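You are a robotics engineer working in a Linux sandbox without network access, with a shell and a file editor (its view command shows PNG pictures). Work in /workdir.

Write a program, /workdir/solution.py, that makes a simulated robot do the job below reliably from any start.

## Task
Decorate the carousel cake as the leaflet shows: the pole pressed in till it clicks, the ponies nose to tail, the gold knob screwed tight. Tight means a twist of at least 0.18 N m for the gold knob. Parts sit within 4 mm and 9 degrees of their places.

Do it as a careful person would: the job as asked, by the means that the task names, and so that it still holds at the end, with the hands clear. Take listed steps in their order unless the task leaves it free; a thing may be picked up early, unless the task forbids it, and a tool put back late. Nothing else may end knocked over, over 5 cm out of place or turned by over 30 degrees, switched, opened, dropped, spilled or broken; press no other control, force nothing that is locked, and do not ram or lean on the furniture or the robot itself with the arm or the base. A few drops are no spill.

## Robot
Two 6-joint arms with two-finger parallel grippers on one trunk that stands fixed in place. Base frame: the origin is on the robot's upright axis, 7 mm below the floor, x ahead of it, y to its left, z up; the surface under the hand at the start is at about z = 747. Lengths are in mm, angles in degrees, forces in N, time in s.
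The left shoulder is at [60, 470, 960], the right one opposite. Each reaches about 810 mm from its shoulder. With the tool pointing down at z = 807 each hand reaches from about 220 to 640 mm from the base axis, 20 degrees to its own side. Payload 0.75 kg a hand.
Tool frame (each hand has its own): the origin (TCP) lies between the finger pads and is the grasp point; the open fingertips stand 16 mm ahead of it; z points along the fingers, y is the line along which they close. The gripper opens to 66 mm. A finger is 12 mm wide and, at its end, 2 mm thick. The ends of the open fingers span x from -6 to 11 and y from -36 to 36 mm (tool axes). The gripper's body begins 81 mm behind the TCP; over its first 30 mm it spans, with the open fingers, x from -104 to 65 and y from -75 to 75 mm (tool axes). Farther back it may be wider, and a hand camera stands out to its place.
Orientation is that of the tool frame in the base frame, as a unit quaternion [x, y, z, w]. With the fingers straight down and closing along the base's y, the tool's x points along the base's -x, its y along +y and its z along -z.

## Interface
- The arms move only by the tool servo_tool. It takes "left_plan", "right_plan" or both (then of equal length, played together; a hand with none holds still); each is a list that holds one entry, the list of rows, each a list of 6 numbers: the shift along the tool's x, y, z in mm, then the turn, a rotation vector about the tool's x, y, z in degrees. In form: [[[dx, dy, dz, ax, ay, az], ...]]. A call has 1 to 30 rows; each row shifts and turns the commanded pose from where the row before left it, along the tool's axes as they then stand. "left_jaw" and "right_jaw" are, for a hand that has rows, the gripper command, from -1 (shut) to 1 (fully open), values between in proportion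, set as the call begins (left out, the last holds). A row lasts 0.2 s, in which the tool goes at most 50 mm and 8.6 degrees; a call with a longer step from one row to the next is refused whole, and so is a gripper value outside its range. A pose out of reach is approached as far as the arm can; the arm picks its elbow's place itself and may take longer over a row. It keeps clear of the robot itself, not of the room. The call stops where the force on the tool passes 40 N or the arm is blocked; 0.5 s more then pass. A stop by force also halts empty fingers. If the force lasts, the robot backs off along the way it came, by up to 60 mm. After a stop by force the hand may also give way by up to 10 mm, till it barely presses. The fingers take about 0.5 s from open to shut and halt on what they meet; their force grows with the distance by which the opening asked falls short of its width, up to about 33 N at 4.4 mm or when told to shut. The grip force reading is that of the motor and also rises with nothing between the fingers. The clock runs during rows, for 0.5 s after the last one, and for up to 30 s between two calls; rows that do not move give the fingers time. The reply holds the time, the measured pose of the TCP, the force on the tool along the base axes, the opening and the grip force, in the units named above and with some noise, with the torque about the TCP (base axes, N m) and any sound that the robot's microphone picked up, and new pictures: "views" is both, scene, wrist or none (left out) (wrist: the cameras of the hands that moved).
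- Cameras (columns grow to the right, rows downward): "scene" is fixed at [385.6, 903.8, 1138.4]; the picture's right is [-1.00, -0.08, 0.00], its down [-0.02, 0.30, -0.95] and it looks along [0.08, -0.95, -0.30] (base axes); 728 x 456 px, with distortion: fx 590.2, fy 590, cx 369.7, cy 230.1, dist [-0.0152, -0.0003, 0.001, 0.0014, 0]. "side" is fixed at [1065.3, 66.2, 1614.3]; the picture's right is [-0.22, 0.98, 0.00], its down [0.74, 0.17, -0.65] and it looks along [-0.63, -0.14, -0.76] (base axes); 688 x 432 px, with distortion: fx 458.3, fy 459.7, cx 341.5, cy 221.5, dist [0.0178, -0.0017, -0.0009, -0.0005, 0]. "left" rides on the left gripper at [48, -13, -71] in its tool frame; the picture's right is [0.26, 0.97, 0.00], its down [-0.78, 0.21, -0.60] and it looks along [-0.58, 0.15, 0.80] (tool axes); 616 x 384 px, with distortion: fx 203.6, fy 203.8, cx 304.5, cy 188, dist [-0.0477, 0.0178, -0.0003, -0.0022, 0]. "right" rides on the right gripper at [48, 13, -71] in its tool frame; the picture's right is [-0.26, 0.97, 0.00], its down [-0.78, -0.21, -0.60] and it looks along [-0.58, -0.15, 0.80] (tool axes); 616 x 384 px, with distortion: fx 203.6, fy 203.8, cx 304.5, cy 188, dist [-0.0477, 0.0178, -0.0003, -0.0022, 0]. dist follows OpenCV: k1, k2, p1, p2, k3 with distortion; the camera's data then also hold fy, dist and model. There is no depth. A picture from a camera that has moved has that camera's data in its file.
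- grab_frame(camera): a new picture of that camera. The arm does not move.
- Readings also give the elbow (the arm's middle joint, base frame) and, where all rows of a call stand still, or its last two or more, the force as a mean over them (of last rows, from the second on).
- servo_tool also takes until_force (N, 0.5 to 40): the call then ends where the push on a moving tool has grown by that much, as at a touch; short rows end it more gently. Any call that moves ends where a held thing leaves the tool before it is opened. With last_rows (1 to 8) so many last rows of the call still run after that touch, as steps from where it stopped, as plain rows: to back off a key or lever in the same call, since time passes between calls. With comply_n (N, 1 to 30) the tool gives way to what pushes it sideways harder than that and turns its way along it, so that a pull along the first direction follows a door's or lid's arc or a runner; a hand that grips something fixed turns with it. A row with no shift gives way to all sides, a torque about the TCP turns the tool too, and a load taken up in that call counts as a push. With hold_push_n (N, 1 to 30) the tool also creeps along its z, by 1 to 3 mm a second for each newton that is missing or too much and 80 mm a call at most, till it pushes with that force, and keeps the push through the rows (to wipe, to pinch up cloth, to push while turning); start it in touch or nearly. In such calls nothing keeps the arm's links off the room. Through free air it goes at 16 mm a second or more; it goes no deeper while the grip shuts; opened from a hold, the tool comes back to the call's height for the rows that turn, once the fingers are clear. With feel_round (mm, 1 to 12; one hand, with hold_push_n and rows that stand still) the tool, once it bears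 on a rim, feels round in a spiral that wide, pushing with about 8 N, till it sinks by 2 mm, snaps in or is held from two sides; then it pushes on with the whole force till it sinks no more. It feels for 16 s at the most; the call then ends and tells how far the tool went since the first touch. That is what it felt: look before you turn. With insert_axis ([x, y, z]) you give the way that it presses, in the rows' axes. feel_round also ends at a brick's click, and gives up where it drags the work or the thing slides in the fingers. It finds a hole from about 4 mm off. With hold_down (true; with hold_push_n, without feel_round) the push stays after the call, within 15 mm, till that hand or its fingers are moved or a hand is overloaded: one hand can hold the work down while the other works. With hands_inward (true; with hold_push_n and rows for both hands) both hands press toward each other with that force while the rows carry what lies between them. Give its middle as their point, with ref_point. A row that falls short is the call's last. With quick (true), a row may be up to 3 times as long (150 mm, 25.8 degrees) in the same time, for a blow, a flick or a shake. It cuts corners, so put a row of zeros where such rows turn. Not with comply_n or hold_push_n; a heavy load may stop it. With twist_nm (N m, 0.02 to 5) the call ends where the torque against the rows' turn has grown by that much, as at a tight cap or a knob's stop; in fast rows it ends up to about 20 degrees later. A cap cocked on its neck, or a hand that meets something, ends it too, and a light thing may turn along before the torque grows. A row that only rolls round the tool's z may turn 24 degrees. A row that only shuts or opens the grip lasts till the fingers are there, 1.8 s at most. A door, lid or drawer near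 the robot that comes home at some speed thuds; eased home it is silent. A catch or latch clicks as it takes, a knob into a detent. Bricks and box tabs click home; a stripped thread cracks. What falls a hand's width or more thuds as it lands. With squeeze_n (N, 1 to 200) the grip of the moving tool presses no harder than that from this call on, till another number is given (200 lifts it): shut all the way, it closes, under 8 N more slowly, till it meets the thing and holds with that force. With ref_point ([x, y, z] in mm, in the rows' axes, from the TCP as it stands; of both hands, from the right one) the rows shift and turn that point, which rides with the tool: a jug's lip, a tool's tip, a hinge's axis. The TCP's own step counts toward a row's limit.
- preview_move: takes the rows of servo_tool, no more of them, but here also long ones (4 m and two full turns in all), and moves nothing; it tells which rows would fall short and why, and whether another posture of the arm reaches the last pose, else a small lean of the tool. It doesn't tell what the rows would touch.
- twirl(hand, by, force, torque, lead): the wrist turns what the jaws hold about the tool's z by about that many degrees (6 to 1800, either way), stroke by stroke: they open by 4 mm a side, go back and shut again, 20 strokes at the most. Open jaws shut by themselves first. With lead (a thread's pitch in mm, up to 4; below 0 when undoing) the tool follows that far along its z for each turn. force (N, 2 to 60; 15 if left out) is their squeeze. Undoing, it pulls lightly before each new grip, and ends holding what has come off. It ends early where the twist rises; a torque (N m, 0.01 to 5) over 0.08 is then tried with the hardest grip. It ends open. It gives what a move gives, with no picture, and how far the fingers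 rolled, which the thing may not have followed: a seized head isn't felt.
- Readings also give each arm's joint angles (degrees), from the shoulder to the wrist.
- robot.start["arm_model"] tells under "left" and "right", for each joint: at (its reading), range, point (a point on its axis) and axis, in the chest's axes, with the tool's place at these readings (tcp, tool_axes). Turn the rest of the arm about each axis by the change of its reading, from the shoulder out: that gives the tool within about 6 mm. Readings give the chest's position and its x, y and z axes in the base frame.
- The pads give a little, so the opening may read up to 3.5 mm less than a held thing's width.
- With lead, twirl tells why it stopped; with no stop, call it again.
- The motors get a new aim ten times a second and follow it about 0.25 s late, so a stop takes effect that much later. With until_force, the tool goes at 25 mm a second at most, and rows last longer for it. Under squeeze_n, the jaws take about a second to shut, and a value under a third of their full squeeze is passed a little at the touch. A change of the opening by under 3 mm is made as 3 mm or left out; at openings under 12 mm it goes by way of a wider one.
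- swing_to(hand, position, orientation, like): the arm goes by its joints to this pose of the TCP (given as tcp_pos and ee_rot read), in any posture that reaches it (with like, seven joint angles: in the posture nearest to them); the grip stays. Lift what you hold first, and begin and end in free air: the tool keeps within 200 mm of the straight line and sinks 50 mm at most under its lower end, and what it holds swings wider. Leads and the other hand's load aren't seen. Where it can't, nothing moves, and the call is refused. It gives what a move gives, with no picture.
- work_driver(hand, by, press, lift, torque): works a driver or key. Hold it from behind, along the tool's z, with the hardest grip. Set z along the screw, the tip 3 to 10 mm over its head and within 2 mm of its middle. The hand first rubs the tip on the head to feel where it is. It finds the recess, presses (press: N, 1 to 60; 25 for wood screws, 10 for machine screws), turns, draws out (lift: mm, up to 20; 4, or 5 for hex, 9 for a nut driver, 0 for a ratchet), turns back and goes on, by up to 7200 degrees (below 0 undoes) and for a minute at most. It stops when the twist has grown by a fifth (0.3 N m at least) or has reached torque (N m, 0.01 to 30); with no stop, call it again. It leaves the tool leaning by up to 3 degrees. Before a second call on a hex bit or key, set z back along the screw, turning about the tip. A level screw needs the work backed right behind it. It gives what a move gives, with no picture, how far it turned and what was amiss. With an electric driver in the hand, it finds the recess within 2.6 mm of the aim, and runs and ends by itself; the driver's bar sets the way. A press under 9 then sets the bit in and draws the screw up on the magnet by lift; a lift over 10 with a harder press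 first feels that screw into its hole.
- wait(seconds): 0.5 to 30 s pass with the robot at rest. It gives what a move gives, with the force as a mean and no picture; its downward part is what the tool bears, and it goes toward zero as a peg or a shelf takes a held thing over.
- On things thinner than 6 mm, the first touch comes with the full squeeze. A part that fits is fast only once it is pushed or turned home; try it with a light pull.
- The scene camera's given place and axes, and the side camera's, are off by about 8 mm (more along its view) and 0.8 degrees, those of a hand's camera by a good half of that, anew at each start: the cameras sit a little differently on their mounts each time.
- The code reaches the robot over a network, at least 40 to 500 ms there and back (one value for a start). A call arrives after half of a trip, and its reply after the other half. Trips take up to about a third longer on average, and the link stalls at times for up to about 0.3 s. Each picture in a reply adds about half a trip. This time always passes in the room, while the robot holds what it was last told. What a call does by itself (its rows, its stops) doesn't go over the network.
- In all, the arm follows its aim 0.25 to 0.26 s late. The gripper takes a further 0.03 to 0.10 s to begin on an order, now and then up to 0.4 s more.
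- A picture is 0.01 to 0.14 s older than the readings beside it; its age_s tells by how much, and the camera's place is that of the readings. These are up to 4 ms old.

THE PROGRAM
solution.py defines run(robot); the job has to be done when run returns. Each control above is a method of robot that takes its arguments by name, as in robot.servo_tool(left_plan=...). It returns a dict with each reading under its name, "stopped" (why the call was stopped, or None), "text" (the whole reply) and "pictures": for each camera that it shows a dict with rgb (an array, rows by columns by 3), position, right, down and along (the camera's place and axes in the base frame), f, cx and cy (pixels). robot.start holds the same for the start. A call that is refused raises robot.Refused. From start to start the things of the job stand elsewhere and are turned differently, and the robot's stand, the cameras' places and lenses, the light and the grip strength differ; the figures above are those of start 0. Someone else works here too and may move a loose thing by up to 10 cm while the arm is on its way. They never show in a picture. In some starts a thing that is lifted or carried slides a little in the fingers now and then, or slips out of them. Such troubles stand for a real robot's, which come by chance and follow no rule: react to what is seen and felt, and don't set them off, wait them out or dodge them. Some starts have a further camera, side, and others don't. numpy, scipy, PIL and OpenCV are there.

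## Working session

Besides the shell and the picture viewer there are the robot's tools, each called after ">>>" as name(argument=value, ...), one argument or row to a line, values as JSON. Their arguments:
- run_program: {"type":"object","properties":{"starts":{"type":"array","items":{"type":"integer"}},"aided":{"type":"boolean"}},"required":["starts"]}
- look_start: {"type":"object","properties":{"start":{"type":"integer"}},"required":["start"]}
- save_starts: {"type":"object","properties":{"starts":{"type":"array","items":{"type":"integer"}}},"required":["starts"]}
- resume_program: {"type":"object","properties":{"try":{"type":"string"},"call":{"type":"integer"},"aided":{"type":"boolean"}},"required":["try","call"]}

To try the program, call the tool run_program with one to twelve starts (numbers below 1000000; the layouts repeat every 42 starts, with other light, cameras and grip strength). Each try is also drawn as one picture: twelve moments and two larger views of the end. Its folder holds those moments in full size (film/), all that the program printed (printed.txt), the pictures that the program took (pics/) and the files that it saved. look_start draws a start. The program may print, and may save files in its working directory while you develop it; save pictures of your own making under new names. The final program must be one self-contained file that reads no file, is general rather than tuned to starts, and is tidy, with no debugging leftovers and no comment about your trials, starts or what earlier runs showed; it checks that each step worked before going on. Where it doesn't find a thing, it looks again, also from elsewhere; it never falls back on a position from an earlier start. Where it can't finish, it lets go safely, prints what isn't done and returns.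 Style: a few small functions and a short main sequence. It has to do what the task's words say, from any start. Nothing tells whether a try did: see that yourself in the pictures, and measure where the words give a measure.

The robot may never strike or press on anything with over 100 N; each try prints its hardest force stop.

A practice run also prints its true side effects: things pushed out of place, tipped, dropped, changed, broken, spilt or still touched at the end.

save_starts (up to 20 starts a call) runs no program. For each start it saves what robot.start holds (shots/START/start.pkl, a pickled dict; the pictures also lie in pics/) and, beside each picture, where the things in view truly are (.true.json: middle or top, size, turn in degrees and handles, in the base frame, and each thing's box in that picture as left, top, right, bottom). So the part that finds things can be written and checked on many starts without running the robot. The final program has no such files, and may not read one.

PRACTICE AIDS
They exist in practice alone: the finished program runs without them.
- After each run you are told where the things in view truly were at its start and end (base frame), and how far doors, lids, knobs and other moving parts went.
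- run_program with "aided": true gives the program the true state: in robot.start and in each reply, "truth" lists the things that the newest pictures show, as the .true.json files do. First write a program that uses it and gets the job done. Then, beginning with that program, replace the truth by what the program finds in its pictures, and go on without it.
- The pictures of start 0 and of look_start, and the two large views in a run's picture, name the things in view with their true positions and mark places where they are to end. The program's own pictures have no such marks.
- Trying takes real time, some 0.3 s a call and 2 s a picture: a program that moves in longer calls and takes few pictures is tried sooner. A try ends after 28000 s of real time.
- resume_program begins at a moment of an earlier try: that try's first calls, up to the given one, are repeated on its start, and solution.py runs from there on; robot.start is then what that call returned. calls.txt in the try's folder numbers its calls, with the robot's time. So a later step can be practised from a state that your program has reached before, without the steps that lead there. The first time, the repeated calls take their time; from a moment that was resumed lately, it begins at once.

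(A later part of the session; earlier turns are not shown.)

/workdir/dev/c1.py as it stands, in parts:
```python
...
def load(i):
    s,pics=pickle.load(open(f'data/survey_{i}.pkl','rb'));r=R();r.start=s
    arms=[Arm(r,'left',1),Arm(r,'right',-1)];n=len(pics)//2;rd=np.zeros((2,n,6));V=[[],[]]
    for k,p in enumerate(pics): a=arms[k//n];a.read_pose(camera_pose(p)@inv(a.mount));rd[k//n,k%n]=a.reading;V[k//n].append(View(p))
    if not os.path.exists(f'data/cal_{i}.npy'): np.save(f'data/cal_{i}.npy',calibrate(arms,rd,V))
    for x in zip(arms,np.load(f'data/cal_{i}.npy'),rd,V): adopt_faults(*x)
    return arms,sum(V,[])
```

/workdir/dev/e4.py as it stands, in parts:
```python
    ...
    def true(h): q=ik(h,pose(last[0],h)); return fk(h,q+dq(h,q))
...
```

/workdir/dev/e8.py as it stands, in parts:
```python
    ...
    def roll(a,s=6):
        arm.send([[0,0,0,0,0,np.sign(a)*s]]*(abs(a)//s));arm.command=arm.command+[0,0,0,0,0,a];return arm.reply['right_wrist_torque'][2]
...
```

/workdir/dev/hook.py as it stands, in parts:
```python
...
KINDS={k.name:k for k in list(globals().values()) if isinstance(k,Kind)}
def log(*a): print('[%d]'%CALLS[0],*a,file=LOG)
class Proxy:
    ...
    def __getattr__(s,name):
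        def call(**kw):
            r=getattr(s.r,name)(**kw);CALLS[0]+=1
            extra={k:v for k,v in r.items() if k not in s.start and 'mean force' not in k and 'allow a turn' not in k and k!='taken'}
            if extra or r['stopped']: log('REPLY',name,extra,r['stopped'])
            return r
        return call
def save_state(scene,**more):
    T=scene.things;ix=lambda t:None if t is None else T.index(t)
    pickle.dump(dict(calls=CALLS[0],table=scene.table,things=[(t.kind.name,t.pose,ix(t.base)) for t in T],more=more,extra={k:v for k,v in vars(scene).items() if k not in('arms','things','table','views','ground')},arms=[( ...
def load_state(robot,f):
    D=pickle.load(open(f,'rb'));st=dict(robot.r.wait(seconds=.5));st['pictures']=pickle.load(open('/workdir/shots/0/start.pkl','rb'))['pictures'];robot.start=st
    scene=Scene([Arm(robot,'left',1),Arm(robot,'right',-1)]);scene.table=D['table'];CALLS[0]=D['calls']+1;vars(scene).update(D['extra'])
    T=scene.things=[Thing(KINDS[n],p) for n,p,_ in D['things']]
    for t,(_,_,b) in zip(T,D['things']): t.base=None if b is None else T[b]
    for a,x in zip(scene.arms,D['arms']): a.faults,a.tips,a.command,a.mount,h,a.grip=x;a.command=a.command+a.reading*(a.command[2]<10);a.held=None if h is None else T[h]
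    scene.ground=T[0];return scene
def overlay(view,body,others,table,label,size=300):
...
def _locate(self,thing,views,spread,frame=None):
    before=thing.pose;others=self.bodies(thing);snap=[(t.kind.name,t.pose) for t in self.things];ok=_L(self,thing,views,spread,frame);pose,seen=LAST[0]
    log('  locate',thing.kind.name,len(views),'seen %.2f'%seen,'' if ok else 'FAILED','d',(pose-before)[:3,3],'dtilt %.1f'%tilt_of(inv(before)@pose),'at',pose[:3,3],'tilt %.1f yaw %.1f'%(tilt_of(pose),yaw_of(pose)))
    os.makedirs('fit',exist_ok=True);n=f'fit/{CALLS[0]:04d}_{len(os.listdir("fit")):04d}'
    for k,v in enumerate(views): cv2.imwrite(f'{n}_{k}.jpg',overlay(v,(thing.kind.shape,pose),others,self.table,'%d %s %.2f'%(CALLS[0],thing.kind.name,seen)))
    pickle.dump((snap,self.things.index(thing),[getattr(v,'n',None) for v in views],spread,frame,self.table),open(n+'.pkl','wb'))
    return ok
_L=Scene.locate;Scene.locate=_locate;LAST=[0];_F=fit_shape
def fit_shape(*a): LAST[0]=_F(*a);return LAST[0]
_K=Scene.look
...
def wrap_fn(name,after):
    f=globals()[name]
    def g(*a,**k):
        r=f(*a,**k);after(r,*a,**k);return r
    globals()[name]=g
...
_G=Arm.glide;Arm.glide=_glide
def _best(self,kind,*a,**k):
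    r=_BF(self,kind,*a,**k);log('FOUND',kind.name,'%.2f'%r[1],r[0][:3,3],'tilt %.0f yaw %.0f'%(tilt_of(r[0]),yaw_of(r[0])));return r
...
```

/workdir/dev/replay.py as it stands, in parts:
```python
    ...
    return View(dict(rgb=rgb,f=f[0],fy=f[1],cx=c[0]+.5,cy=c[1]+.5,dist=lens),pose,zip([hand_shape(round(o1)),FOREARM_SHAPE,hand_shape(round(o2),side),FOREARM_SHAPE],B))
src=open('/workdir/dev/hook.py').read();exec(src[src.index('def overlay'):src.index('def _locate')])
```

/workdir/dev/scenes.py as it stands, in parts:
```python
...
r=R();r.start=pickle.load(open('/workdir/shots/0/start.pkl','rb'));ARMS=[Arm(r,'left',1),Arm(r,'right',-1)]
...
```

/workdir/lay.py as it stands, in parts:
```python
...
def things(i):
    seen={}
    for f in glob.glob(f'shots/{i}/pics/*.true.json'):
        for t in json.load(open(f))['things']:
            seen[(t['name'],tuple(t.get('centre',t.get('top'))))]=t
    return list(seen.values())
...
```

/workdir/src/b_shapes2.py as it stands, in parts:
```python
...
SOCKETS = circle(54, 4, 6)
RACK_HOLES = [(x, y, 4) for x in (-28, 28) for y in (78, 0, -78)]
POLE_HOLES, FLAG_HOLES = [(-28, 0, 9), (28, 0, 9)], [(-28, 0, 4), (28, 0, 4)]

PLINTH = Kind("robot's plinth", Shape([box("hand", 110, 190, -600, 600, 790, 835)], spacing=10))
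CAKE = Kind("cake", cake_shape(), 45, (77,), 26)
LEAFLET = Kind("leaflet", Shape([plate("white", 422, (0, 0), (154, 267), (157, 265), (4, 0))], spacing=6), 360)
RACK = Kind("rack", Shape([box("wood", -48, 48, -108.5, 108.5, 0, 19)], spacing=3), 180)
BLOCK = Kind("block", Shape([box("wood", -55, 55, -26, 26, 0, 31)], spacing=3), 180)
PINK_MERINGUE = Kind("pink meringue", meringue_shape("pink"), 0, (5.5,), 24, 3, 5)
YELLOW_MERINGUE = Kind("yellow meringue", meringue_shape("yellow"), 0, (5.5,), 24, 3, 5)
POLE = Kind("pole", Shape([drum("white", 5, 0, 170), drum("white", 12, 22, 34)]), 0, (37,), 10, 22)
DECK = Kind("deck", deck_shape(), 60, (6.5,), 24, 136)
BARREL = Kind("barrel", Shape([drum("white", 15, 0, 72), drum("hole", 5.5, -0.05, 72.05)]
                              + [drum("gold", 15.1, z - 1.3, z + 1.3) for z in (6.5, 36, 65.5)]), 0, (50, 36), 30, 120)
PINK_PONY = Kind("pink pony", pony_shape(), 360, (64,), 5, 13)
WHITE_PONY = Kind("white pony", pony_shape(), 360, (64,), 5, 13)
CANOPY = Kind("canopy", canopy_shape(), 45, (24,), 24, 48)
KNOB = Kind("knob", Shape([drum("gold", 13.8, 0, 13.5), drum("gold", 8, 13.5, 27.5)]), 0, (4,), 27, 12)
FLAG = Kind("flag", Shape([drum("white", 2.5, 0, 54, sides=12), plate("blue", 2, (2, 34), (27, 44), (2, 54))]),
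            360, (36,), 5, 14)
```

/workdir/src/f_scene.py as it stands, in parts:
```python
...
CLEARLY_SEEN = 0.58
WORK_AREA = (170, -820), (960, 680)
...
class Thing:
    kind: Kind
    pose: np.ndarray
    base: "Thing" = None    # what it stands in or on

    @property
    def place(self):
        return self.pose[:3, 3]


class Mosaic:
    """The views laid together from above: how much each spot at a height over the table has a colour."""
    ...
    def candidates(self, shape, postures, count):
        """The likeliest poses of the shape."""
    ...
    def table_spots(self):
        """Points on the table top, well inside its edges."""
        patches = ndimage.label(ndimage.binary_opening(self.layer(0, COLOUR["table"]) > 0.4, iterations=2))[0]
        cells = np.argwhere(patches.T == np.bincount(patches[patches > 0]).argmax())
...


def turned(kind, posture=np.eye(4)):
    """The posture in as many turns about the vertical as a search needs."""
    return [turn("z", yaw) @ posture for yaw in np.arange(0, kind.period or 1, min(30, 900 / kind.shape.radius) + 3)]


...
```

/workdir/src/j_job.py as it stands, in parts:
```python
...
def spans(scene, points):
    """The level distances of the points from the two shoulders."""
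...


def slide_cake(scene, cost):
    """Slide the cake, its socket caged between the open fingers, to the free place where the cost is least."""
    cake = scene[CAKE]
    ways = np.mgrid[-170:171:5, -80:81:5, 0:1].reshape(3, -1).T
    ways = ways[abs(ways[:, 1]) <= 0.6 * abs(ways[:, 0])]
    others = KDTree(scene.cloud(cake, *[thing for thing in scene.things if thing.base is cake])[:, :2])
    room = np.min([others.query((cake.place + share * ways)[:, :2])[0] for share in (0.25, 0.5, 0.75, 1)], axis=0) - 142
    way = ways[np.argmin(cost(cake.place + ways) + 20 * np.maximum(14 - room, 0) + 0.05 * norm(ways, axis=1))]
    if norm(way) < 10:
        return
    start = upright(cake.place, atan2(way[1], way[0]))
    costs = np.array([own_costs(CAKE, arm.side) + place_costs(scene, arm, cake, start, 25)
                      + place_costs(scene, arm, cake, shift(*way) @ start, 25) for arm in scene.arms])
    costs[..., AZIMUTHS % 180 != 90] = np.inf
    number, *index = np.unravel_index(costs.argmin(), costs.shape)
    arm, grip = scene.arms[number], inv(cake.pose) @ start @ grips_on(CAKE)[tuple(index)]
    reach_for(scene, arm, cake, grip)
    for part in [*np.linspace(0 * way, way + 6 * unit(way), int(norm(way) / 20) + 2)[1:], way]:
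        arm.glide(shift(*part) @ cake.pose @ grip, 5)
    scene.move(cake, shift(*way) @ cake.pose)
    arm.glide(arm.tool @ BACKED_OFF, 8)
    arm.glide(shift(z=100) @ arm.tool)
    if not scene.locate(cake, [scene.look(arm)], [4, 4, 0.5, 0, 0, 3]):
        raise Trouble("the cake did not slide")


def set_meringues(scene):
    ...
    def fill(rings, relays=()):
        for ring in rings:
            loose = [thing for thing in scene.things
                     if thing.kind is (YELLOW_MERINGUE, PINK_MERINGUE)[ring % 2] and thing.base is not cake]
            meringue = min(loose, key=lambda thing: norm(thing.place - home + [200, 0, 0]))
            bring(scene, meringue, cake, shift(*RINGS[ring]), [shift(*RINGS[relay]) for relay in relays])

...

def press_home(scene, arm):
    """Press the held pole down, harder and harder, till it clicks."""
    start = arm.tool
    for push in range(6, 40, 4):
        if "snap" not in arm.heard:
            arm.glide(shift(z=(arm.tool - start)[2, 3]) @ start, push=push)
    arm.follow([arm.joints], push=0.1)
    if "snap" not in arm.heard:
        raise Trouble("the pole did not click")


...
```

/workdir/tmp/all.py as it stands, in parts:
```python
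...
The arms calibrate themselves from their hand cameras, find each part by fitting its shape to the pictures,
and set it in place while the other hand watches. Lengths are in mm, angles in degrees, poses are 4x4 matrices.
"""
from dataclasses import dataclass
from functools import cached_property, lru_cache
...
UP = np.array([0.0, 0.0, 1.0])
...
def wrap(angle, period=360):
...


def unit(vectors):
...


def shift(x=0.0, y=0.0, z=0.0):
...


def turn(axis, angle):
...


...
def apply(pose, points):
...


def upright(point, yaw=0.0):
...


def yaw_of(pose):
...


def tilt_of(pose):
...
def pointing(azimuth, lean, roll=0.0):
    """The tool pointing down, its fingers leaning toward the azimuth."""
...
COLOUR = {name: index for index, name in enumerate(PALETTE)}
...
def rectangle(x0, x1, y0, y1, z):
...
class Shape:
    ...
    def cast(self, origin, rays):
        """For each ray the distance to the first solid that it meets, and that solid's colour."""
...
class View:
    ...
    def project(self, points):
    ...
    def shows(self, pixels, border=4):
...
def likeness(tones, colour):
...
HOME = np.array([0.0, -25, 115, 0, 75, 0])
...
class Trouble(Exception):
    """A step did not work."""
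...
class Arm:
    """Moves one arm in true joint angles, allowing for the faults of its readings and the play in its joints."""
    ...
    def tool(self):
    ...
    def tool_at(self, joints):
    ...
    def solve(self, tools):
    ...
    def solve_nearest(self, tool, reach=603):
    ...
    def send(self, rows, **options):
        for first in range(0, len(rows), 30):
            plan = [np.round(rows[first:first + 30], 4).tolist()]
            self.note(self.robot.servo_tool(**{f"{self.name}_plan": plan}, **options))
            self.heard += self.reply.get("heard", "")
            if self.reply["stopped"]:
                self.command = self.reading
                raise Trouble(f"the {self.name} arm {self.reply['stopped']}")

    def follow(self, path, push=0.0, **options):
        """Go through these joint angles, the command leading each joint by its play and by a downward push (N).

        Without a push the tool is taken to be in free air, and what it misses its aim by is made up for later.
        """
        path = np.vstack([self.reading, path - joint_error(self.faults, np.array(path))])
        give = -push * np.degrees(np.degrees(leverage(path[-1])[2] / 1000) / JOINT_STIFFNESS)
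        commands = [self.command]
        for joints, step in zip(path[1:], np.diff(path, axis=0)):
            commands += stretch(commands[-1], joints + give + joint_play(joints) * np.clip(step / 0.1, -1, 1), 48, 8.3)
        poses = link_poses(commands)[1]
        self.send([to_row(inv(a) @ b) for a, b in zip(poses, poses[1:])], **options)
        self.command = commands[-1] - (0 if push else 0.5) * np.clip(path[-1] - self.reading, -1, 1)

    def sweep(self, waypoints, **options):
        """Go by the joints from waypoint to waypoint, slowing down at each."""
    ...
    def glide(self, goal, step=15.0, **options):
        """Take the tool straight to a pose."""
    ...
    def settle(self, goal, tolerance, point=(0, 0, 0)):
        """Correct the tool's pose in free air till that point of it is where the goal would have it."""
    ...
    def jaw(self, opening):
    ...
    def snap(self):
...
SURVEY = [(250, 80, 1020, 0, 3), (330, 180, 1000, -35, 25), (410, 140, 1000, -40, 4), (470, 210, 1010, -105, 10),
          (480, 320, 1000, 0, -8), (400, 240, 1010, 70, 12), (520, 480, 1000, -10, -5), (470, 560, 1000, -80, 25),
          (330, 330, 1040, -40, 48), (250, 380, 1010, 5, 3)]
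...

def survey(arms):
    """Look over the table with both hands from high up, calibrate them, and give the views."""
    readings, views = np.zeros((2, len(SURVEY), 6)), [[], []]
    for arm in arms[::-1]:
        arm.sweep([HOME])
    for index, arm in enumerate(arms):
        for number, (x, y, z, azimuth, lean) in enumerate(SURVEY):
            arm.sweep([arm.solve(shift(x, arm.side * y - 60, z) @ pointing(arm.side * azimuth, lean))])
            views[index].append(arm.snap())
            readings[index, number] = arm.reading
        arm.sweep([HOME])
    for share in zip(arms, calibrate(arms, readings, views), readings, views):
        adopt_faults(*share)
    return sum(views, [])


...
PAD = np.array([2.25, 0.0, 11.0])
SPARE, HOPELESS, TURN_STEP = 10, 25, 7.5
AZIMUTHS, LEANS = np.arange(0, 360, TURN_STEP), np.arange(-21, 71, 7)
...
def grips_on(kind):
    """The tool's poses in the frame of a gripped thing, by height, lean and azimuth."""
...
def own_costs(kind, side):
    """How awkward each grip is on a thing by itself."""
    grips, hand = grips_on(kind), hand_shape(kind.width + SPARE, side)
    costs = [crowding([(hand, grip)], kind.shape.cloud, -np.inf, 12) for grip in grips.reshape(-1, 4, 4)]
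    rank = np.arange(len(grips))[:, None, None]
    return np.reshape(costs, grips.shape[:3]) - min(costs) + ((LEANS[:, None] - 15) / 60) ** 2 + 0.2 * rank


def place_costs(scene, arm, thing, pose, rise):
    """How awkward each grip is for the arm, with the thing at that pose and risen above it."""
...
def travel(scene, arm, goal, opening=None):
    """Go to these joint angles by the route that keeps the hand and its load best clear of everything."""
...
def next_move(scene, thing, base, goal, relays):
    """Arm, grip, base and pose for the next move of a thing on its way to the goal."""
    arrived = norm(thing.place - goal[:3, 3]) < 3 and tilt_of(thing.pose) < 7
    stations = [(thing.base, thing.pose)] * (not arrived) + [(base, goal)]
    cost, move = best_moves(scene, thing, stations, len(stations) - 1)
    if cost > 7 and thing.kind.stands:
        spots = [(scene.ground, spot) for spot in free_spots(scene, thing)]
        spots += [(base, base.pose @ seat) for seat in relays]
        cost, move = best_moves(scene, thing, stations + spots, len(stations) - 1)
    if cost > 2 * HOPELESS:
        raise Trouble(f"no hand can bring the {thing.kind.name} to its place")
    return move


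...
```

```bash
cd /workdir && python - <<'E'
import json
d=json.load(open('shots/7/pics/000_side.true.json'));print(d['things'][1]);print(d['things'][3])
E
grep -E 'sits|locate (deck|.*pony)' runs/020*/log.txt | sed -E 's/ +/ /g; s/\[ /[/g; s/ \]/]/g; s/seen.*at//' | head -24; sed -n '/^\[7[4-9]\|^\[8[0-7]/p' runs/032*/log.txt | sed -E 's/ +/ /g'| cut -c1-130
```

```text
{'name': 'carousel deck', 'centre': [496.0, 183.0, 754.0], 'size': [148.0, 148.0, 17.0], 'yaw': -76.0, 'tilt': 0, 'foot_top_z': [746.0, 763.0], 'box': [192, 261, 254, 316]}
{'name': 'white sugar pony', 'centre': [543.0, -287.0, 791.0], 'size': [44.0, 12.0, 80.0], 'yaw': -84.0, 'tilt': 3, 'foot_top_z': [749.0, 832.0], 'box': [315, 134, 325, 154]}
[127] locate deck 1  [494.29 185.11 744.49] tilt 0.0 yaw -15.8
[138] locate deck 1  [463.47 -65.57 994.06] tilt 1.4 yaw 0.2
[168] locate deck 1  [464.03 -66.75 847.] tilt 0.2 yaw -0.4
[168] sits True [-0.38 -0.94 1.13 -0.12 0.05 -0.45]
[201] sits True [-1.36 0.12 0.99 -0.78 -0.82 90.01]
[203] locate white pony 1  [501.97 -442.85 749.96] tilt 2.6 yaw -83.6
[216] locate white pony 1  [517.77 -69.39 872.98] tilt 1.9 yaw 89.8
[216] locate deck 1  [464.16 -65.78 846.04] tilt 0.4 yaw -0.6
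[227] locate white pony 1  [519.07 -65.52 850.28] tilt 0.3 yaw 89.8
[227] sits True [0.83 -0.9 0.33 0.08 -0.64 0.38]
[229] locate pink pony 1  [493.64 -365.45 749.63] tilt 3.3 yaw -84.8
[237] locate pink pony 1  [490.71 -20.38 876.98] tilt 2.2 yaw 150.1
[237] locate deck 1  [464.68 -65.87 845.54] tilt 0.3 yaw -0.6
[253] locate pink pony 1  [490.82 -19.33 848.52] tilt 5.8 yaw 149.3
[253] sits True [1.19 0.65 -0.82 0.34 5.89 -0.14]
[255] locate pink pony 1  [485.43 -287.65 749.54] tilt 3.6 yaw -83.9
[268] locate pink pony 1  [491.09 -115.38 874.66] tilt 1.6 yaw 28.8
[268] locate deck 1  [464.87 -66.39 845.63] tilt 0.4 yaw 1.5
[282] locate pink pony 1  [494.13 -111.12 851.35] tilt 5.4 yaw 31.6
[282] sits True [1.55 0.57 1.68 0.74 5.03 0.11]
[284] locate white pony 1  [555.76 -436.99 749.35] tilt 3.9 yaw -83.7
[296] locate white pony 1  [437.17 -20.82 877.86] tilt 2.7 yaw -148.8
[296] locate deck 1  [464.99 -66.35 845.36] tilt 0.4 yaw 2.9
[310] locate white pony 1  [435.08 -20.85 849.53] tilt 6.2 yaw -147.5
[76] locate cake 1 seen 0.82 d [ 0.18 1.88 -0.61] dtilt 0.0 at [466.55 -67.96 742.95] tilt 0.0 yaw -0.6
[78] settle 2.5 calls 2 err [-0.83 0.68 -2.61]
[80] settle 1 calls 2 err [ 0.52 -0.72 -0.24]
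[81] glide {} err [ 7.17 -2.53 0.8 ] F [16.0, 9.8, -4.4] open 38.9
[82] glide {} err [ 8.55 -4.38 2.16] F [13.1, 7.7, -2.9] open 39.3
[83] glide {} err [ 6.53 -3.04 2.83] F [8.9, 4.7, -1.6] open 39.3
[84] glide {} err [ 0.11 -2.24 1.33] F [-5.2, -6.8, 1.3] open 38.9
[85] glide {} err [-11.26 6.9 -4.82] F [2.6, 2.5, -5.3] open 38.6
[86] glide {} err [-5.49 1.17 -3.24] F [0.0, -0.6, -5.0] open 38.6
[87] locate cake 1 seen 0.95 d [ 2.07 -3.7 0.42] dtilt 0.0 at [413.61 -81.66 743.37] tilt 0.0 yaw -1.6
[87] CAKE at [413.61 -81.66 743.37]
[87] STATE saved 94s
[87] PLAN pole 2 cost 3.5 left lean 49 h 44 from [360. 322. 753.] to cake [414. -82. 811.] turn 8
```

```bash
cd /workdir && cp -r src tmp/src_old && python - <<'E'
import sys;sys.path.insert(0,'.')
from dev.ed import sub
sub('src/a_*','''and set it in place while the other hand watches. Lengths''','''set it in place and look whether it sits. Lengths''')
sub('src/b_shapes2*','''(4,), 27, 12)''','''(3,), 27, 6)''')
sub('src/b_shapes2*','''RACK_HOLES = [(x, y, 4) for x in (-28, 28) for y in (78, 0, -78)]
POLE_HOLES, FLAG_HOLES = [(-28, 0, 9), (28, 0, 9)], [(-28, 0, 4), (28, 0, 4)]
''','')
open('src/b_shapes2.py','a').write('''
KIT = ([CAKE, LEAFLET, DECK, CANOPY, RACK, BLOCK, BARREL, KNOB, POLE, FLAG]
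       + [PINK_PONY, WHITE_PONY] * 3 + [PINK_MERINGUE, YELLOW_MERINGUE] * 4)
RACK_HOLES = RACK, [(x, y, 4) for x in (-28, 28) for y in (78, 0, -78)]
HOLES = {PINK_PONY: RACK_HOLES, WHITE_PONY: RACK_HOLES,
         POLE: (BLOCK, [(-28, 0, 9), (28, 0, 9)]), FLAG: (BLOCK, [(-28, 0, 4), (28, 0, 4)])}
''')
sub('src/d_*','''                self.command = self.reading
                raise Trouble''','''                self.command = self.reading
                if "twist" in self.reply["stopped"]:
                    return
                raise Trouble''')
sub('src/d_*','''        self.command = commands[-1] - (0 if push else 0.5) * np.clip(path[-1] - self.reading, -1, 1)
''','''        if not self.reply["stopped"]:
            self.command = commands[-1] - (0 if push else 0.5) * np.clip(path[-1] - self.reading, -1, 1)
''')
sub('src/e_*','''def survey(arms):''','''def lookouts(arm, aside=0, higher=0):
    return [arm.solve_nearest(shift(x, arm.side * y - 60 + aside, z + higher) @ pointing(arm.side * azimuth, lean))
            for x, y, z, azimuth, lean in SURVEY]


def survey(arms):''')
sub('src/e_*','''        for number, (x, y, z, azimuth, lean) in enumerate(SURVEY):
            arm.sweep([arm.solve(shift(x, arm.side * y - 60, z) @ pointing(arm.side * azimuth, lean))])
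''','''        for number, joints in enumerate(lookouts(arm)):
            arm.sweep([joints])
''')
sub('src/f_*','''    base: "Thing" = None    # what it stands in or on
''','''    base: "Thing" = None    # what it stands in or on
    lost: bool = False
''')
s=open('src/f_scene.py').read()
s=s[:s.index('def turned(')]+'''def postures(kind):
    """The ways in which a thing may stand on the table, and those in which it may lie there."""
    standing = [] if kind in HOLES else [np.eye(4)]
    lying = [turn("x", roll) @ shift(z=-kind.shape.middle[2]) for roll in (90, -90)[:1 + bool(kind.period)]]
    lying = [shift(z=kind.shape.size[1] / 2) @ pose for pose in lying if kind.grips and not kind.wide]
    step = min(30, 900 / kind.shape.radius) + 3
    return ([turn("z", yaw) @ pose for pose in standing for yaw in np.arange(0, kind.period or 1, step)],
            [turn("z", yaw) @ pose for pose in lying for yaw in np.arange(0, 360, step / 2)])


class Scene:
    """Where the arms, the table and the things on it are."""

    def __init__(self, arms):
        self.arms, self.ground, self.table, self.spots = arms, Thing(PLINTH, np.eye(4)), 742.0, None
        self.things = [self.ground] + [Thing(kind, np.eye(4), lost=True) for kind in KIT]

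    def __getitem__(self, kind):
        return next(thing for thing in self.things if thing.kind is kind)

    def on(self, base):
        return [thing for thing in self.things if thing.base is base]

    def bodies(self, *but):
        return [(thing.kind.shape, thing.pose) for thing in self.things if not thing.lost and thing not in but]

    def other(self, arm):
        return self.arms[arm is self.arms[0]]

    def cloud(self, *but):
        return np.concatenate([apply(pose, shape.cloud) for shape, pose in self.bodies(*but)])

    def look(self, arm):
        view, other = arm.snap(), self.other(arm)
        view.blockers += other.bodies(other.joints, other.opening)
        if arm.held:
            self.move(arm.held, arm.tool @ arm.grip)
        return view

    def locate(self, thing, views, spread, frame=None):
        """Correct a thing's pose from the views, if need be by a wider search. False if they do not show it."""
        for scale in (1, 2.5):
            pose, seen = fit_shape(thing.kind.shape, thing.pose, np.multiply(spread, scale), views,
                                   self.bodies(thing), self.table, frame)
            if seen > CLEARLY_SEEN:
                self.move(thing, pose)
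                return True
        return False

    def move(self, thing, pose):
        """Give a thing a new pose; what stands on it goes along."""
        for other in self.on(thing):
            self.move(other, pose @ inv(thing.pose) @ other.pose)
        thing.pose = pose

    def try_poses(self, thing, base, poses, spread, views):
        """Put a thing at the best of the fits that begin at these poses, if the views bear that out."""
        fits = [fit_shape(thing.kind.shape, pose, spread, views, self.bodies(thing), self.table) for pose in poses]
        fits = [fit for fit in fits if fit[1] > CLEARLY_SEEN and right_tint(thing.kind, fit[0], views)]
        if fits:
            self.move(thing, max(fits, key=lambda fit: fit[1])[0])
            thing.base, thing.lost = base, False
        return bool(fits)


def right_tint(kind, pose, views):
    """False for a pony at whose pose the views show sugar of the other colour."""
    if kind not in (PINK_PONY, WHITE_PONY):
        return True
    tones = tones_at(apply(pose, [(-11, 0, 41), (8, 0, 38), (11, 0, 49), (15, 0, 55)]), views)
    pink = np.average(tones[:, 1] - tones[:, 2], weights=likeness(tones, COLOUR["sugar"]) ** 2) > 0.12
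    return pink == (kind is PINK_PONY)


def tones_at(points, views):
    return np.concatenate([view.tones(view.project(points[None]))[0, view.shows(view.project(points))] for view in views])


def search_holes(scene, thing, views):
    kind, holes = HOLES[thing.kind]
    holder, spread = scene[kind], [1.5, 1.5, 1, 2.5, 2.5, 20 * bool(thing.kind.period)]
    for hole in holes:
        taken = any(norm(other.place - apply(holder.pose, hole)) < 10 for other in scene.on(holder) if not other.lost)
        poses = [holder.pose @ upright(hole, yaw + 30) for yaw in np.arange(0, thing.kind.period or 1, 60)]
        if thing.lost and not taken:
            scene.try_poses(thing, holder, poses, spread, views)


def search_table(scene, thing, views):
    kind, mosaic = thing.kind, Mosaic(views, scene.bodies(), scene.table, *WORK_AREA)
    spreads = [5, 5, 8 if kind is CAKE else 1.5, 0, 0, 5 * bool(kind.period)], [5, 5, 1.5, 3, 3, 5]
    for poses, spread in zip(postures(kind), spreads):
        if thing.lost and poses:
            scene.try_poses(thing, scene.ground, mosaic.candidates(kind.shape, poses, 6), spread, views)


def search_cake(scene, views):
    """Find the cake, keeping its rings' numbers, and take the table's height from it."""
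    cake = scene[CAKE]
    yaw = yaw_of(cake.pose)
    search_table(scene, cake, views)
    if not cake.lost:
        scene.move(cake, upright(cake.place, yaw + wrap(yaw_of(cake.pose) - yaw, CAKE.period)))
        scene.table = cake.place[2]
        scene.spots = Mosaic(views, [], scene.table, *WORK_AREA).table_spots()


def search(scene, views):
    """Look in the views for the things that are lost. Gives those that still are."""
    if scene[CAKE].lost:
        search_cake(scene, views)
    for thing in scene.things:
        if thing.lost and thing.kind in HOLES:
            search_holes(scene, thing, views)
        if thing.lost and thing.kind is not CAKE:
            search_table(scene, thing, views)
    return [thing for thing in scene.things if thing.lost]


def follow_deck(scene, views):
    """See how the deck has spun on the pole; the ponies' red saddles tell its sockets apart."""
    deck = scene[DECK]
    start = deck.pose
    saddles = [apply(inv(start) @ pony.pose, rectangle(-4, 2, -4.5, 4.5, 45)) for pony in scene.on(deck)]
    tries = [start @ turn("z", angle) for angle in (0, -15, 15, 30)]
    seen = scene.try_poses(deck, deck.base, tries, [1.5, 1.5, 0.7, 0.5, 0.5, 4], views)
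    nearest = yaw_of(inv(deck.pose) @ start)
    poses = deck.pose @ turn("z", nearest - wrap(nearest, 60) + np.arange(0, 360, 60))
    scores = [sum(likeness(tones_at(apply(pose, saddle), views), COLOUR["red"]).sum() for saddle in saddles)
              for pose in poses]
    scene.move(deck, poses[np.argmax(scores) if max(scores) > 1.15 * scores[0] + 1 else 0])
    return seen
'''
open('src/f_scene.py','w').write(s)

sub('src/g_*','''    """How awkward each grip is on a thing by itself."""''','''    """How awkward each grip is on a thing by itself; the foot of a thin one should show to the hand's camera."""''')
sub('src/g_*','''    rank = np.arange''','''    if not kind.stands:
        eyes = grips.reshape(-1, 4, 4)[:, :3] @ [48, -13 * side, -71, 1]
        costs += 2.0 * np.array([kind.shape.cast(eye, unit(3 * UP - eye)[None])[0][0] < norm(eye) - 18 for eye in eyes])
    rank = np.arange''')
sub('src/h_*',"< 3 and tilt_of(thing.pose) < 7","< 4 and tilt_of(thing.pose) < 9")
E
cat > src/i_handle.py <<'E'


# ---------------------------------------------------------------- handling

STILL = np.zeros(6)
BACKED_OFF = shift(z=-40)


def park(scene, arm):
    if abs(arm.joints - HOME).max() > 5:
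        travel(scene, arm, HOME)


def sits(thing, pose):
    """Whether a thing is at this pose, as nearly as the job asks."""
    error, period = inv(pose) @ thing.pose, thing.kind.period
    return norm(error[:3, 3]) < 3.5 and tilt_of(error) < 8.5 and abs(wrap(yaw_of(error), period or 1)) < 5


def check(scene, thing, views, stray=1.5):
    """See a thing, and correct its pose."""
    level = thing.kind not in HOLES and thing.base is scene.ground and tilt_of(thing.pose) < 10
    if level:
        scene.move(thing, upright(thing.place, yaw_of(thing.pose)))
    lean, spin = 0 if level else 1.2, 3 * bool(thing.kind.period or tilt_of(thing.pose) > 10)
    if thing.kind is DECK and thing.base is scene[POLE]:
        seen = follow_deck(scene, views)
    else:
        seen = scene.locate(thing, views, [stray, stray, 0.7, lean, lean, spin])
    if not seen:
        raise Trouble(f"the {thing.kind.name} is not where it should be")


def reach_for(scene, arm, thing, grip):
    """Bring the open fingers round a thing, looking at it on the way."""
    park(scene, scene.other(arm))
    travel(scene, arm, arm.solve_nearest(thing.pose @ grip @ BACKED_OFF), thing.kind.width + SPARE + 2)
    check(scene, thing, [scene.look(arm)], 2)
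    arm.settle(arm.tool_at(arm.solve_nearest(thing.pose @ grip @ shift(z=-20))), 2.5, PAD)
    arm.settle(thing.pose @ grip, 1, PAD)


def gripped(arm, thing):
    return -4 < arm.opening - thing.kind.width < 2


def grasp(arm, thing):
    arm.send([STILL], squeeze_n=thing.kind.squeeze, **arm.jaw(0))
    if not gripped(arm, thing):
        raise Trouble(f"the fingers missed the {thing.kind.name}")
    arm.held, arm.grip = thing, inv(arm.tool) @ thing.pose


def release(scene, arm, thing):
    """Open the fingers and draw them back from the thing."""
    if arm.held:
        scene.move(thing, arm.tool @ arm.grip)
    arm.held = None
    arm.follow([arm.joints] * 2, **arm.jaw(max(arm.opening, thing.kind.width + SPARE)))
    arm.glide(arm.tool @ BACKED_OFF, 8)


def swivel(arm, angle, **options):
    """Turn the held thing about its own axis."""
    pose = arm.tool @ arm.grip
    angles = np.linspace(0, angle, int(abs(angle) / 4) + 2)[1:]
    arm.follow([arm.solve_nearest(pose @ turn("z", part) @ inv(arm.grip)) for part in angles], **options)


def look_ahead(scene, arm, base, mouth, grip):
    """See from two sides where the base is, before a wide thing in the hand hides it."""
    views = []
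    for angle in (-40 * arm.side, 0):
        travel(scene, arm, arm.solve_nearest(mouth @ upright(20 * UP, angle) @ grip, 595), 66)
        views.append(scene.look(arm))
    check(scene, base, views)


def aim(scene, arm, base):
    """See how the held thing lies in the fingers, and where the base is."""
    thing, views = arm.held, [scene.look(arm)]
    pads = upright(apply(arm.tool, PAD), yaw_of(arm.tool @ turn("z", 90)))
    if not scene.locate(thing, views, [1.5, 1, 0.7, 1.5, 1.5, 3 * bool(thing.kind.period)], pads):
        raise Trouble(f"the {thing.kind.name} is not as it was in the fingers")
    arm.grip = inv(arm.tool) @ thing.pose
    if base is not scene.ground and not thing.kind.wide:
        check(scene, base, views)


def lower(arm, goal, pushes):
    """Lower the held thing to a pose, pushing a little harder at each try. Gives how far it stays above."""
    for push in pushes:
        arm.glide(goal @ inv(arm.grip), 3, push=push)
        gap = (inv(goal) @ arm.tool @ arm.grip)[2, 3]
        if gap < 1:
            break
    return gap


def set_down(scene, arm, base, seat):
    """Carry the held thing over its seat on the base and lower it there."""
    thing, pushes = arm.held, (0.5, 1.5, 2.5)
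    depth = 0 if base is scene.ground else thing.kind.depth

    def above(height):
        return shift(z=height) @ base.pose @ seat if base is scene.ground else base.pose @ seat @ shift(z=height)

    def hover(height, tolerance):
        goal = above(depth + height) @ inv(arm.grip)
        if norm((goal - arm.tool)[:2, 3]) > 30:
            raise Trouble(f"the place for the {thing.kind.name} has moved")
        arm.settle(goal, tolerance, arm.grip[:3, 3])

    thing.base = None
    arm.glide(shift(z=35) @ arm.tool, 8)
    travel(scene, arm, arm.solve_nearest(above(depth + 20) @ inv(arm.grip)))
    for _ in range(4):
        hover(12, 3)
        aim(scene, arm, base)
        hover(4, 0.9)
        if lower(arm, above(max(depth - 9, 0)), pushes) < 2.5:
            break
        arm.glide(shift(z=15) @ arm.tool, 1.5)
        arm.send([STILL] * 25)
    else:
        raise Trouble(f"the {thing.kind.name} does not go into its place")
    thing.base = base
    for height in np.arange(0, depth - 9, 20)[::-1]:
        lower(arm, above(height), pushes)


def look_round(scene):
    """Look over the table till everything that is not built in is seen again, where it was or elsewhere."""
    for aside in (0, 50, -50):
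        views = []
        for arm in scene.arms:
            park(scene, scene.other(arm))
            for joints in lookouts(arm, aside, 70 * (scene[POLE].base is scene[CAKE])):
                travel(scene, arm, joints, 66)
                views.append(scene.look(arm))
        for thing in scene.things[1:]:
            if not thing.lost:
                try:
                    check(scene, thing, views)
                except Trouble:
                    thing.lost = thing.base is scene.ground or not scene.on(thing) and not thing.done
        lost = search(scene, views)
        if not lost:
            return
    raise Trouble(f"the {lost[0].kind.name} is nowhere to be seen")


def move(scene, arm, thing, grip, base, pose, fasten):
    """Take a thing and set it at a pose on the base. If that fails, put it back and draw the hand clear."""
    origin, seat = (thing.base, inv(thing.base.pose) @ thing.pose), inv(base.pose) @ pose
    stays = norm(pose[:3, 3] - thing.place) < 4 and tilt_of(inv(pose) @ thing.pose) < 9
    park(scene, scene.other(arm))
    if thing.kind.wide and base is not scene.ground and not stays:
        look_ahead(scene, arm, base, pose @ shift(z=thing.kind.depth), grip)
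    try:
        reach_for(scene, arm, thing, grip)
        grasp(arm, thing)
        if stays:
            swivel(arm, yaw_of(inv(thing.pose) @ pose))
        else:
            set_down(scene, arm, base, seat)
        if fasten:
            fasten(arm)
    except Trouble:
        if thing.base is None and gripped(arm, thing):
            set_down(scene, arm, *origin)
        raise
    finally:
        release(scene, arm, thing)
        if thing.base is None:
            thing.base, thing.pose = base, base.pose @ seat
    views = [scene.look(arm)]
    if base.kind in (CAKE, DECK):
        check(scene, base, views)
    check(scene, thing, views)


def bring(scene, thing, base, seat, relays=(), fasten=None):
    """Move a thing, in as many moves as it takes, till it is seen at its seat on the base."""
    for _ in range(8):
        arm, grip, holder, pose = next_move(scene, thing, base, base.pose @ seat, relays)
        try:
            move(scene, arm, thing, grip, holder, pose, holder is base and fasten)
        except Trouble as trouble:
            print(f"Looking again: {trouble}.")
            look_round(scene)
        thing.done = sits(thing, base.pose @ seat)
        if thing.done:
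            return
    raise Trouble(f"the {thing.kind.name} is not in its place")
E
python - <<'E'
import sys;sys.path.insert(0,'/workdir')
from dev.ed import sub
sub('src/f_*','''    lost: bool = False
''','''    lost: bool = False
    done: bool = False
''')
s=open('src/j_job.py').read()
s=s[:s.index('def press_home')]+'''def press_home(arm):
    """Press the held pole down, harder and harder, till it clicks."""
    start = arm.tool
    for push in range(6, 40, 4):
        if "snap" not in arm.heard:
            arm.glide(shift(z=(arm.tool - start)[2, 3]) @ start, push=push)
    arm.follow([arm.joints], push=0.1)


def set_pole(scene):
    for _ in range(3):
        bring(scene, scene[POLE], scene[CAKE], shift(z=68), fasten=press_home)
        if any("snap" in arm.heard for arm in scene.arms):
            scene[POLE].pose = scene[CAKE].pose @ shift(z=68)
            return
    raise Trouble("the pole did not click")


def set_deck(scene):
    bring(scene, scene[DECK], scene[POLE], shift(z=34))


def set_barrel(scene):
    bring(scene, scene[BARREL], scene[POLE], shift(z=50))


def set_ponies(scene):
    for socket in (0, 1, 5, 2, 4, 3):
        loose = [thing for thing in scene.things if thing.kind is (WHITE_PONY, PINK_PONY)[socket % 2] and not thing.done]
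        pony = min(loose, key=lambda thing: spans(scene, thing.place).min())
        bring(scene, pony, scene[DECK], upright(SOCKETS[socket], 60 * socket + 90))


def set_canopy(scene):
    bring(scene, scene[CANOPY], scene[POLE], upright(122 * UP, 22.5))


def longest_stroke(scene, knob):
    """The arm, the grip and the angle of the longest clockwise turn that a hand can give the knob."""
    costs = np.array([own_costs(KNOB, arm.side) + place_costs(scene, arm, knob, knob.pose, 10) for arm in scene.arms])
    steps = np.cumprod([np.roll(costs < 3.5, step, -1) for step in range(len(AZIMUTHS))], axis=0).sum(0)
    number, *index = np.unravel_index(steps.argmax(), steps.shape)
    return scene.arms[number], grips_on(KNOB)[tuple(index)], (steps.max() - 1) * TURN_STEP


def turn_knob(scene):
    """Give the knob one stroke. True if it ends with the twist asked for, or with the whole carousel turning along."""
    knob, canopy = scene[KNOB], scene[CANOPY]
    knob.pose, firm = upright(knob.place), False
    arm, grip, angle = longest_stroke(scene, knob)
    try:
        reach_for(scene, arm, knob, grip)
        knob.pose = upright(knob.place)
        grasp(arm, knob)
        for part in np.diff(np.linspace(0, angle, int(angle / 55) + 2)):
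            before = canopy.pose
            swivel(arm, -part, push=1.5, twist_nm=0.22)
            scene.locate(canopy, [scene.look(arm)], [1.5, 1.5, 0.5, 0.3, 0.3, 6])
            firm = bool(arm.reply["stopped"]) or abs(yaw_of(inv(before) @ canopy.pose)) > 5
            if firm:
                break
    finally:
        release(scene, arm, knob)
    return firm


def screw_knob(scene):
    knob, firm_strokes = scene[KNOB], 0
    bring(scene, knob, scene[CANOPY], shift(z=41))
    for _ in range(50):
        try:
            firm_strokes = firm_strokes + 1 if turn_knob(scene) else 0
        except Trouble as trouble:
            print(f"Looking again: {trouble}.")
            look_round(scene)
        if firm_strokes >= 2 and norm(knob.place - scene[CANOPY].place) < 38:
            return
    raise Trouble("the knob does not get tight")


def set_flag(scene):
    scene[KNOB].pose = upright(scene[KNOB].place, yaw_of(scene[CAKE].pose))
    bring(scene, scene[FLAG], scene[KNOB], upright(13.5 * UP, -90))


def find_parts(scene):
    if search(scene, survey(scene.arms)):
        look_round(scene)


def run(robot):
    scene = Scene([Arm(robot, "left", 1), Arm(robot, "right", -1)])
    steps = [find_parts, set_meringues, set_pole, set_deck, set_barrel, set_ponies, set_canopy, screw_knob, set_flag]
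    try:
        while steps:
            steps[0](scene)
            steps.pop(0)
        print("The cake is decorated.")
    except (Trouble, robot.Refused) as trouble:
        print(f"Stopped: {trouble}. Not done:", ", ".join(step.__name__.replace("_", " ") for step in steps))
    for arm in scene.arms:
        with suppress(Trouble, robot.Refused):
            park(scene, arm)
'''
s=s.replace("and thing.base is not cake]","and not thing.done]").replace("*[thing for thing in scene.things if thing.base is cake]","*scene.on(cake)")
open('src/j_job.py','w').write(s)
sub('src/a_*','from dataclasses','from contextlib import suppress\nfrom dataclasses')

h=open('dev/hook.py').read()
h=h[:h.index('def _best(')]+'''def _try(self,thing,base,poses,*a):
    SEEN.clear();p=thing.pose;was=thing.lost;r=_BF(self,thing,base,poses,*a);log('FOUND' if was else '  follow',thing.kind.name,r,np.sort(SEEN)[::-1][:2],thing.place,'tilt %.1f yaw %.1f'%(tilt_of(thing.pose),yaw_of(thing.pose)));return r
_BF=Scene.try_poses;Scene.try_poses=_try
def _trouble(self,msg): log('TROUBLE',msg);Exception.__init__(self,msg)
Trouble.__init__=_trouble
wrap_fn('find_parts',lambda r,S:save_state(S))
wrap_fn('look_round',lambda r,S:save_state(S))
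wrap_fn('screw_knob',lambda r,S:save_state(S))
wrap_fn('follow_deck',lambda r,S,v:log('  deck yaw %.1f'%yaw_of(S[DECK].pose)))
wrap_fn('longest_stroke',lambda r,*a:log('STROKE',r[0].name,'lean %.0f'%(180-tilt_of(r[1])),r[2]))
wrap_fn('turn_knob',lambda r,S:log('  firm',r))
def swivel(arm,angle,**o):
    p=arm.tool@arm.grip;_SW(arm,angle,**o);log('  swivel %.0f of %.0f'%(yaw_of(inv(p)@arm.tool@arm.grip),angle),'T',arm.reply[arm.name+'_wrist_torque'][2],arm.opening)
def run(robot):
    import resource
    try: _RUN(Proxy(robot))
    finally: log('END %.0fs cpu %.0f mem %d'%(time.time()-T0,time.process_time(),resource.getrusage(0).ru_maxrss/1000))
'''
h=h.replace("def log(*a)","_SW=swivel;_RUN=run;SEEN=[];TRUE=[0]\ndef log(*a)").replace("LAST[0]=_F(*a);","LAST[0]=_F(*a);SEEN.append(LAST[0][1]);")
h=h.replace("            return r\n        return call","""            if r.get('truth'):
                t=[(x['name'].split()[-1],*[int(c) for c in x['centre']],int(x['yaw']),x['tilt']) for x in r['truth'] if x['centre'][2]>825]
                if t!=TRUE[0]: log('TRUTH',t);TRUE[0]=t
            return r
        return call""").replace("and k!='taken'","and k not in('taken','truth')")
h=h.replace("things=[(t.kind.name,t.pose,ix(t.base)) for t in T],","things=[(t.kind.name,t.pose,ix(t.base)) for t in T],done=[t.done for t in T],").replace("    scene.ground=T[0]","    for t,d in zip(T,D.get('done',[])): t.done=d\n    scene.ground=T[0]")
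h=h.replace("for k,v in enumerate(views): cv2","for k,v in enumerate(views[:2]*(len(views)<4)): cv2")
open('dev/hook.py','w').write(h)
E
./build.sh dev/hook.py; cat dev/scenes.py dev/replay.py; df -h . | tail -1
```

```text
1550 solution.py
import sys,os;sys.path.insert(0,'.')
from dev.lib import *
import dev.lib as L
from lay import things as truth
KINDS={k.name:k for k in vars(L).values() if isinstance(k,Kind)}
class R: pass
r=R();r.start=pickle.load(open('/workdir/shots/0/start.pkl','rb'));ARMS=[Arm(r,'left',1),Arm(r,'right',-1)]
def scene(i):
    S=Scene(ARMS)
    if os.path.exists(f'data/scene_{i}.pkl'): S.things+=[Thing(KINDS[n],p) for n,p in pickle.load(open(f'data/scene_{i}.pkl','rb'))]
    else:
        for t in truth(i):
            k=[k for n,k in KINDS.items() if n in t['name'].replace(' sugar','')][0];S.things.append(Thing(k,upright([*t['centre'][:2],t['foot_top_z'][0]],t['yaw'])@shift(-12*(k is FLAG))))
        S.things.append(Thing(LEAFLET,upright(S[CAKE].place+[215,0,0])))
        if any(t.kind is FLAG for t in S.things):
            S.things+=[Thing(BLOCK,upright(S[FLAG].place+[-28,0,-4])),Thing(POLE,upright(S[FLAG].place+[-56,0,5]))]
    S.table=S[CAKE].place[2];S[CAKE].pose=upright(S[CAKE].place,wrap(yaw_of(S[CAKE].pose),45));return S
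import sys,os;sys.path.insert(0,'/workdir')
from dev.lib import *
import dev.lib as L
KINDS={k.name:k for k in vars(L).values() if isinstance(k,Kind)}
def rundir(r): return glob.glob(f'/workdir/runs/{r}')[0]
def view(run,n):
    f,c,lens,pose,B,o1,o2,side=pickle.load(open(f'{run}/view/{n:04d}.pkl','rb'));rgb=np.ascontiguousarray(cv2.imread(f'{run}/view/{n:04d}.png')[::-1,::-1,::-1])
    return View(dict(rgb=rgb,f=f[0],fy=f[1],cx=c[0]+.5,cy=c[1]+.5,dist=lens),pose,zip([hand_shape(round(o1)),FOREARM_SHAPE,hand_shape(round(o2),side),FOREARM_SHAPE],B))
src=open('/workdir/dev/hook.py').read();exec(src[src.index('def overlay'):src.index('def _locate')])
/dev/vda        252G  2.6G   79G   4% /
```

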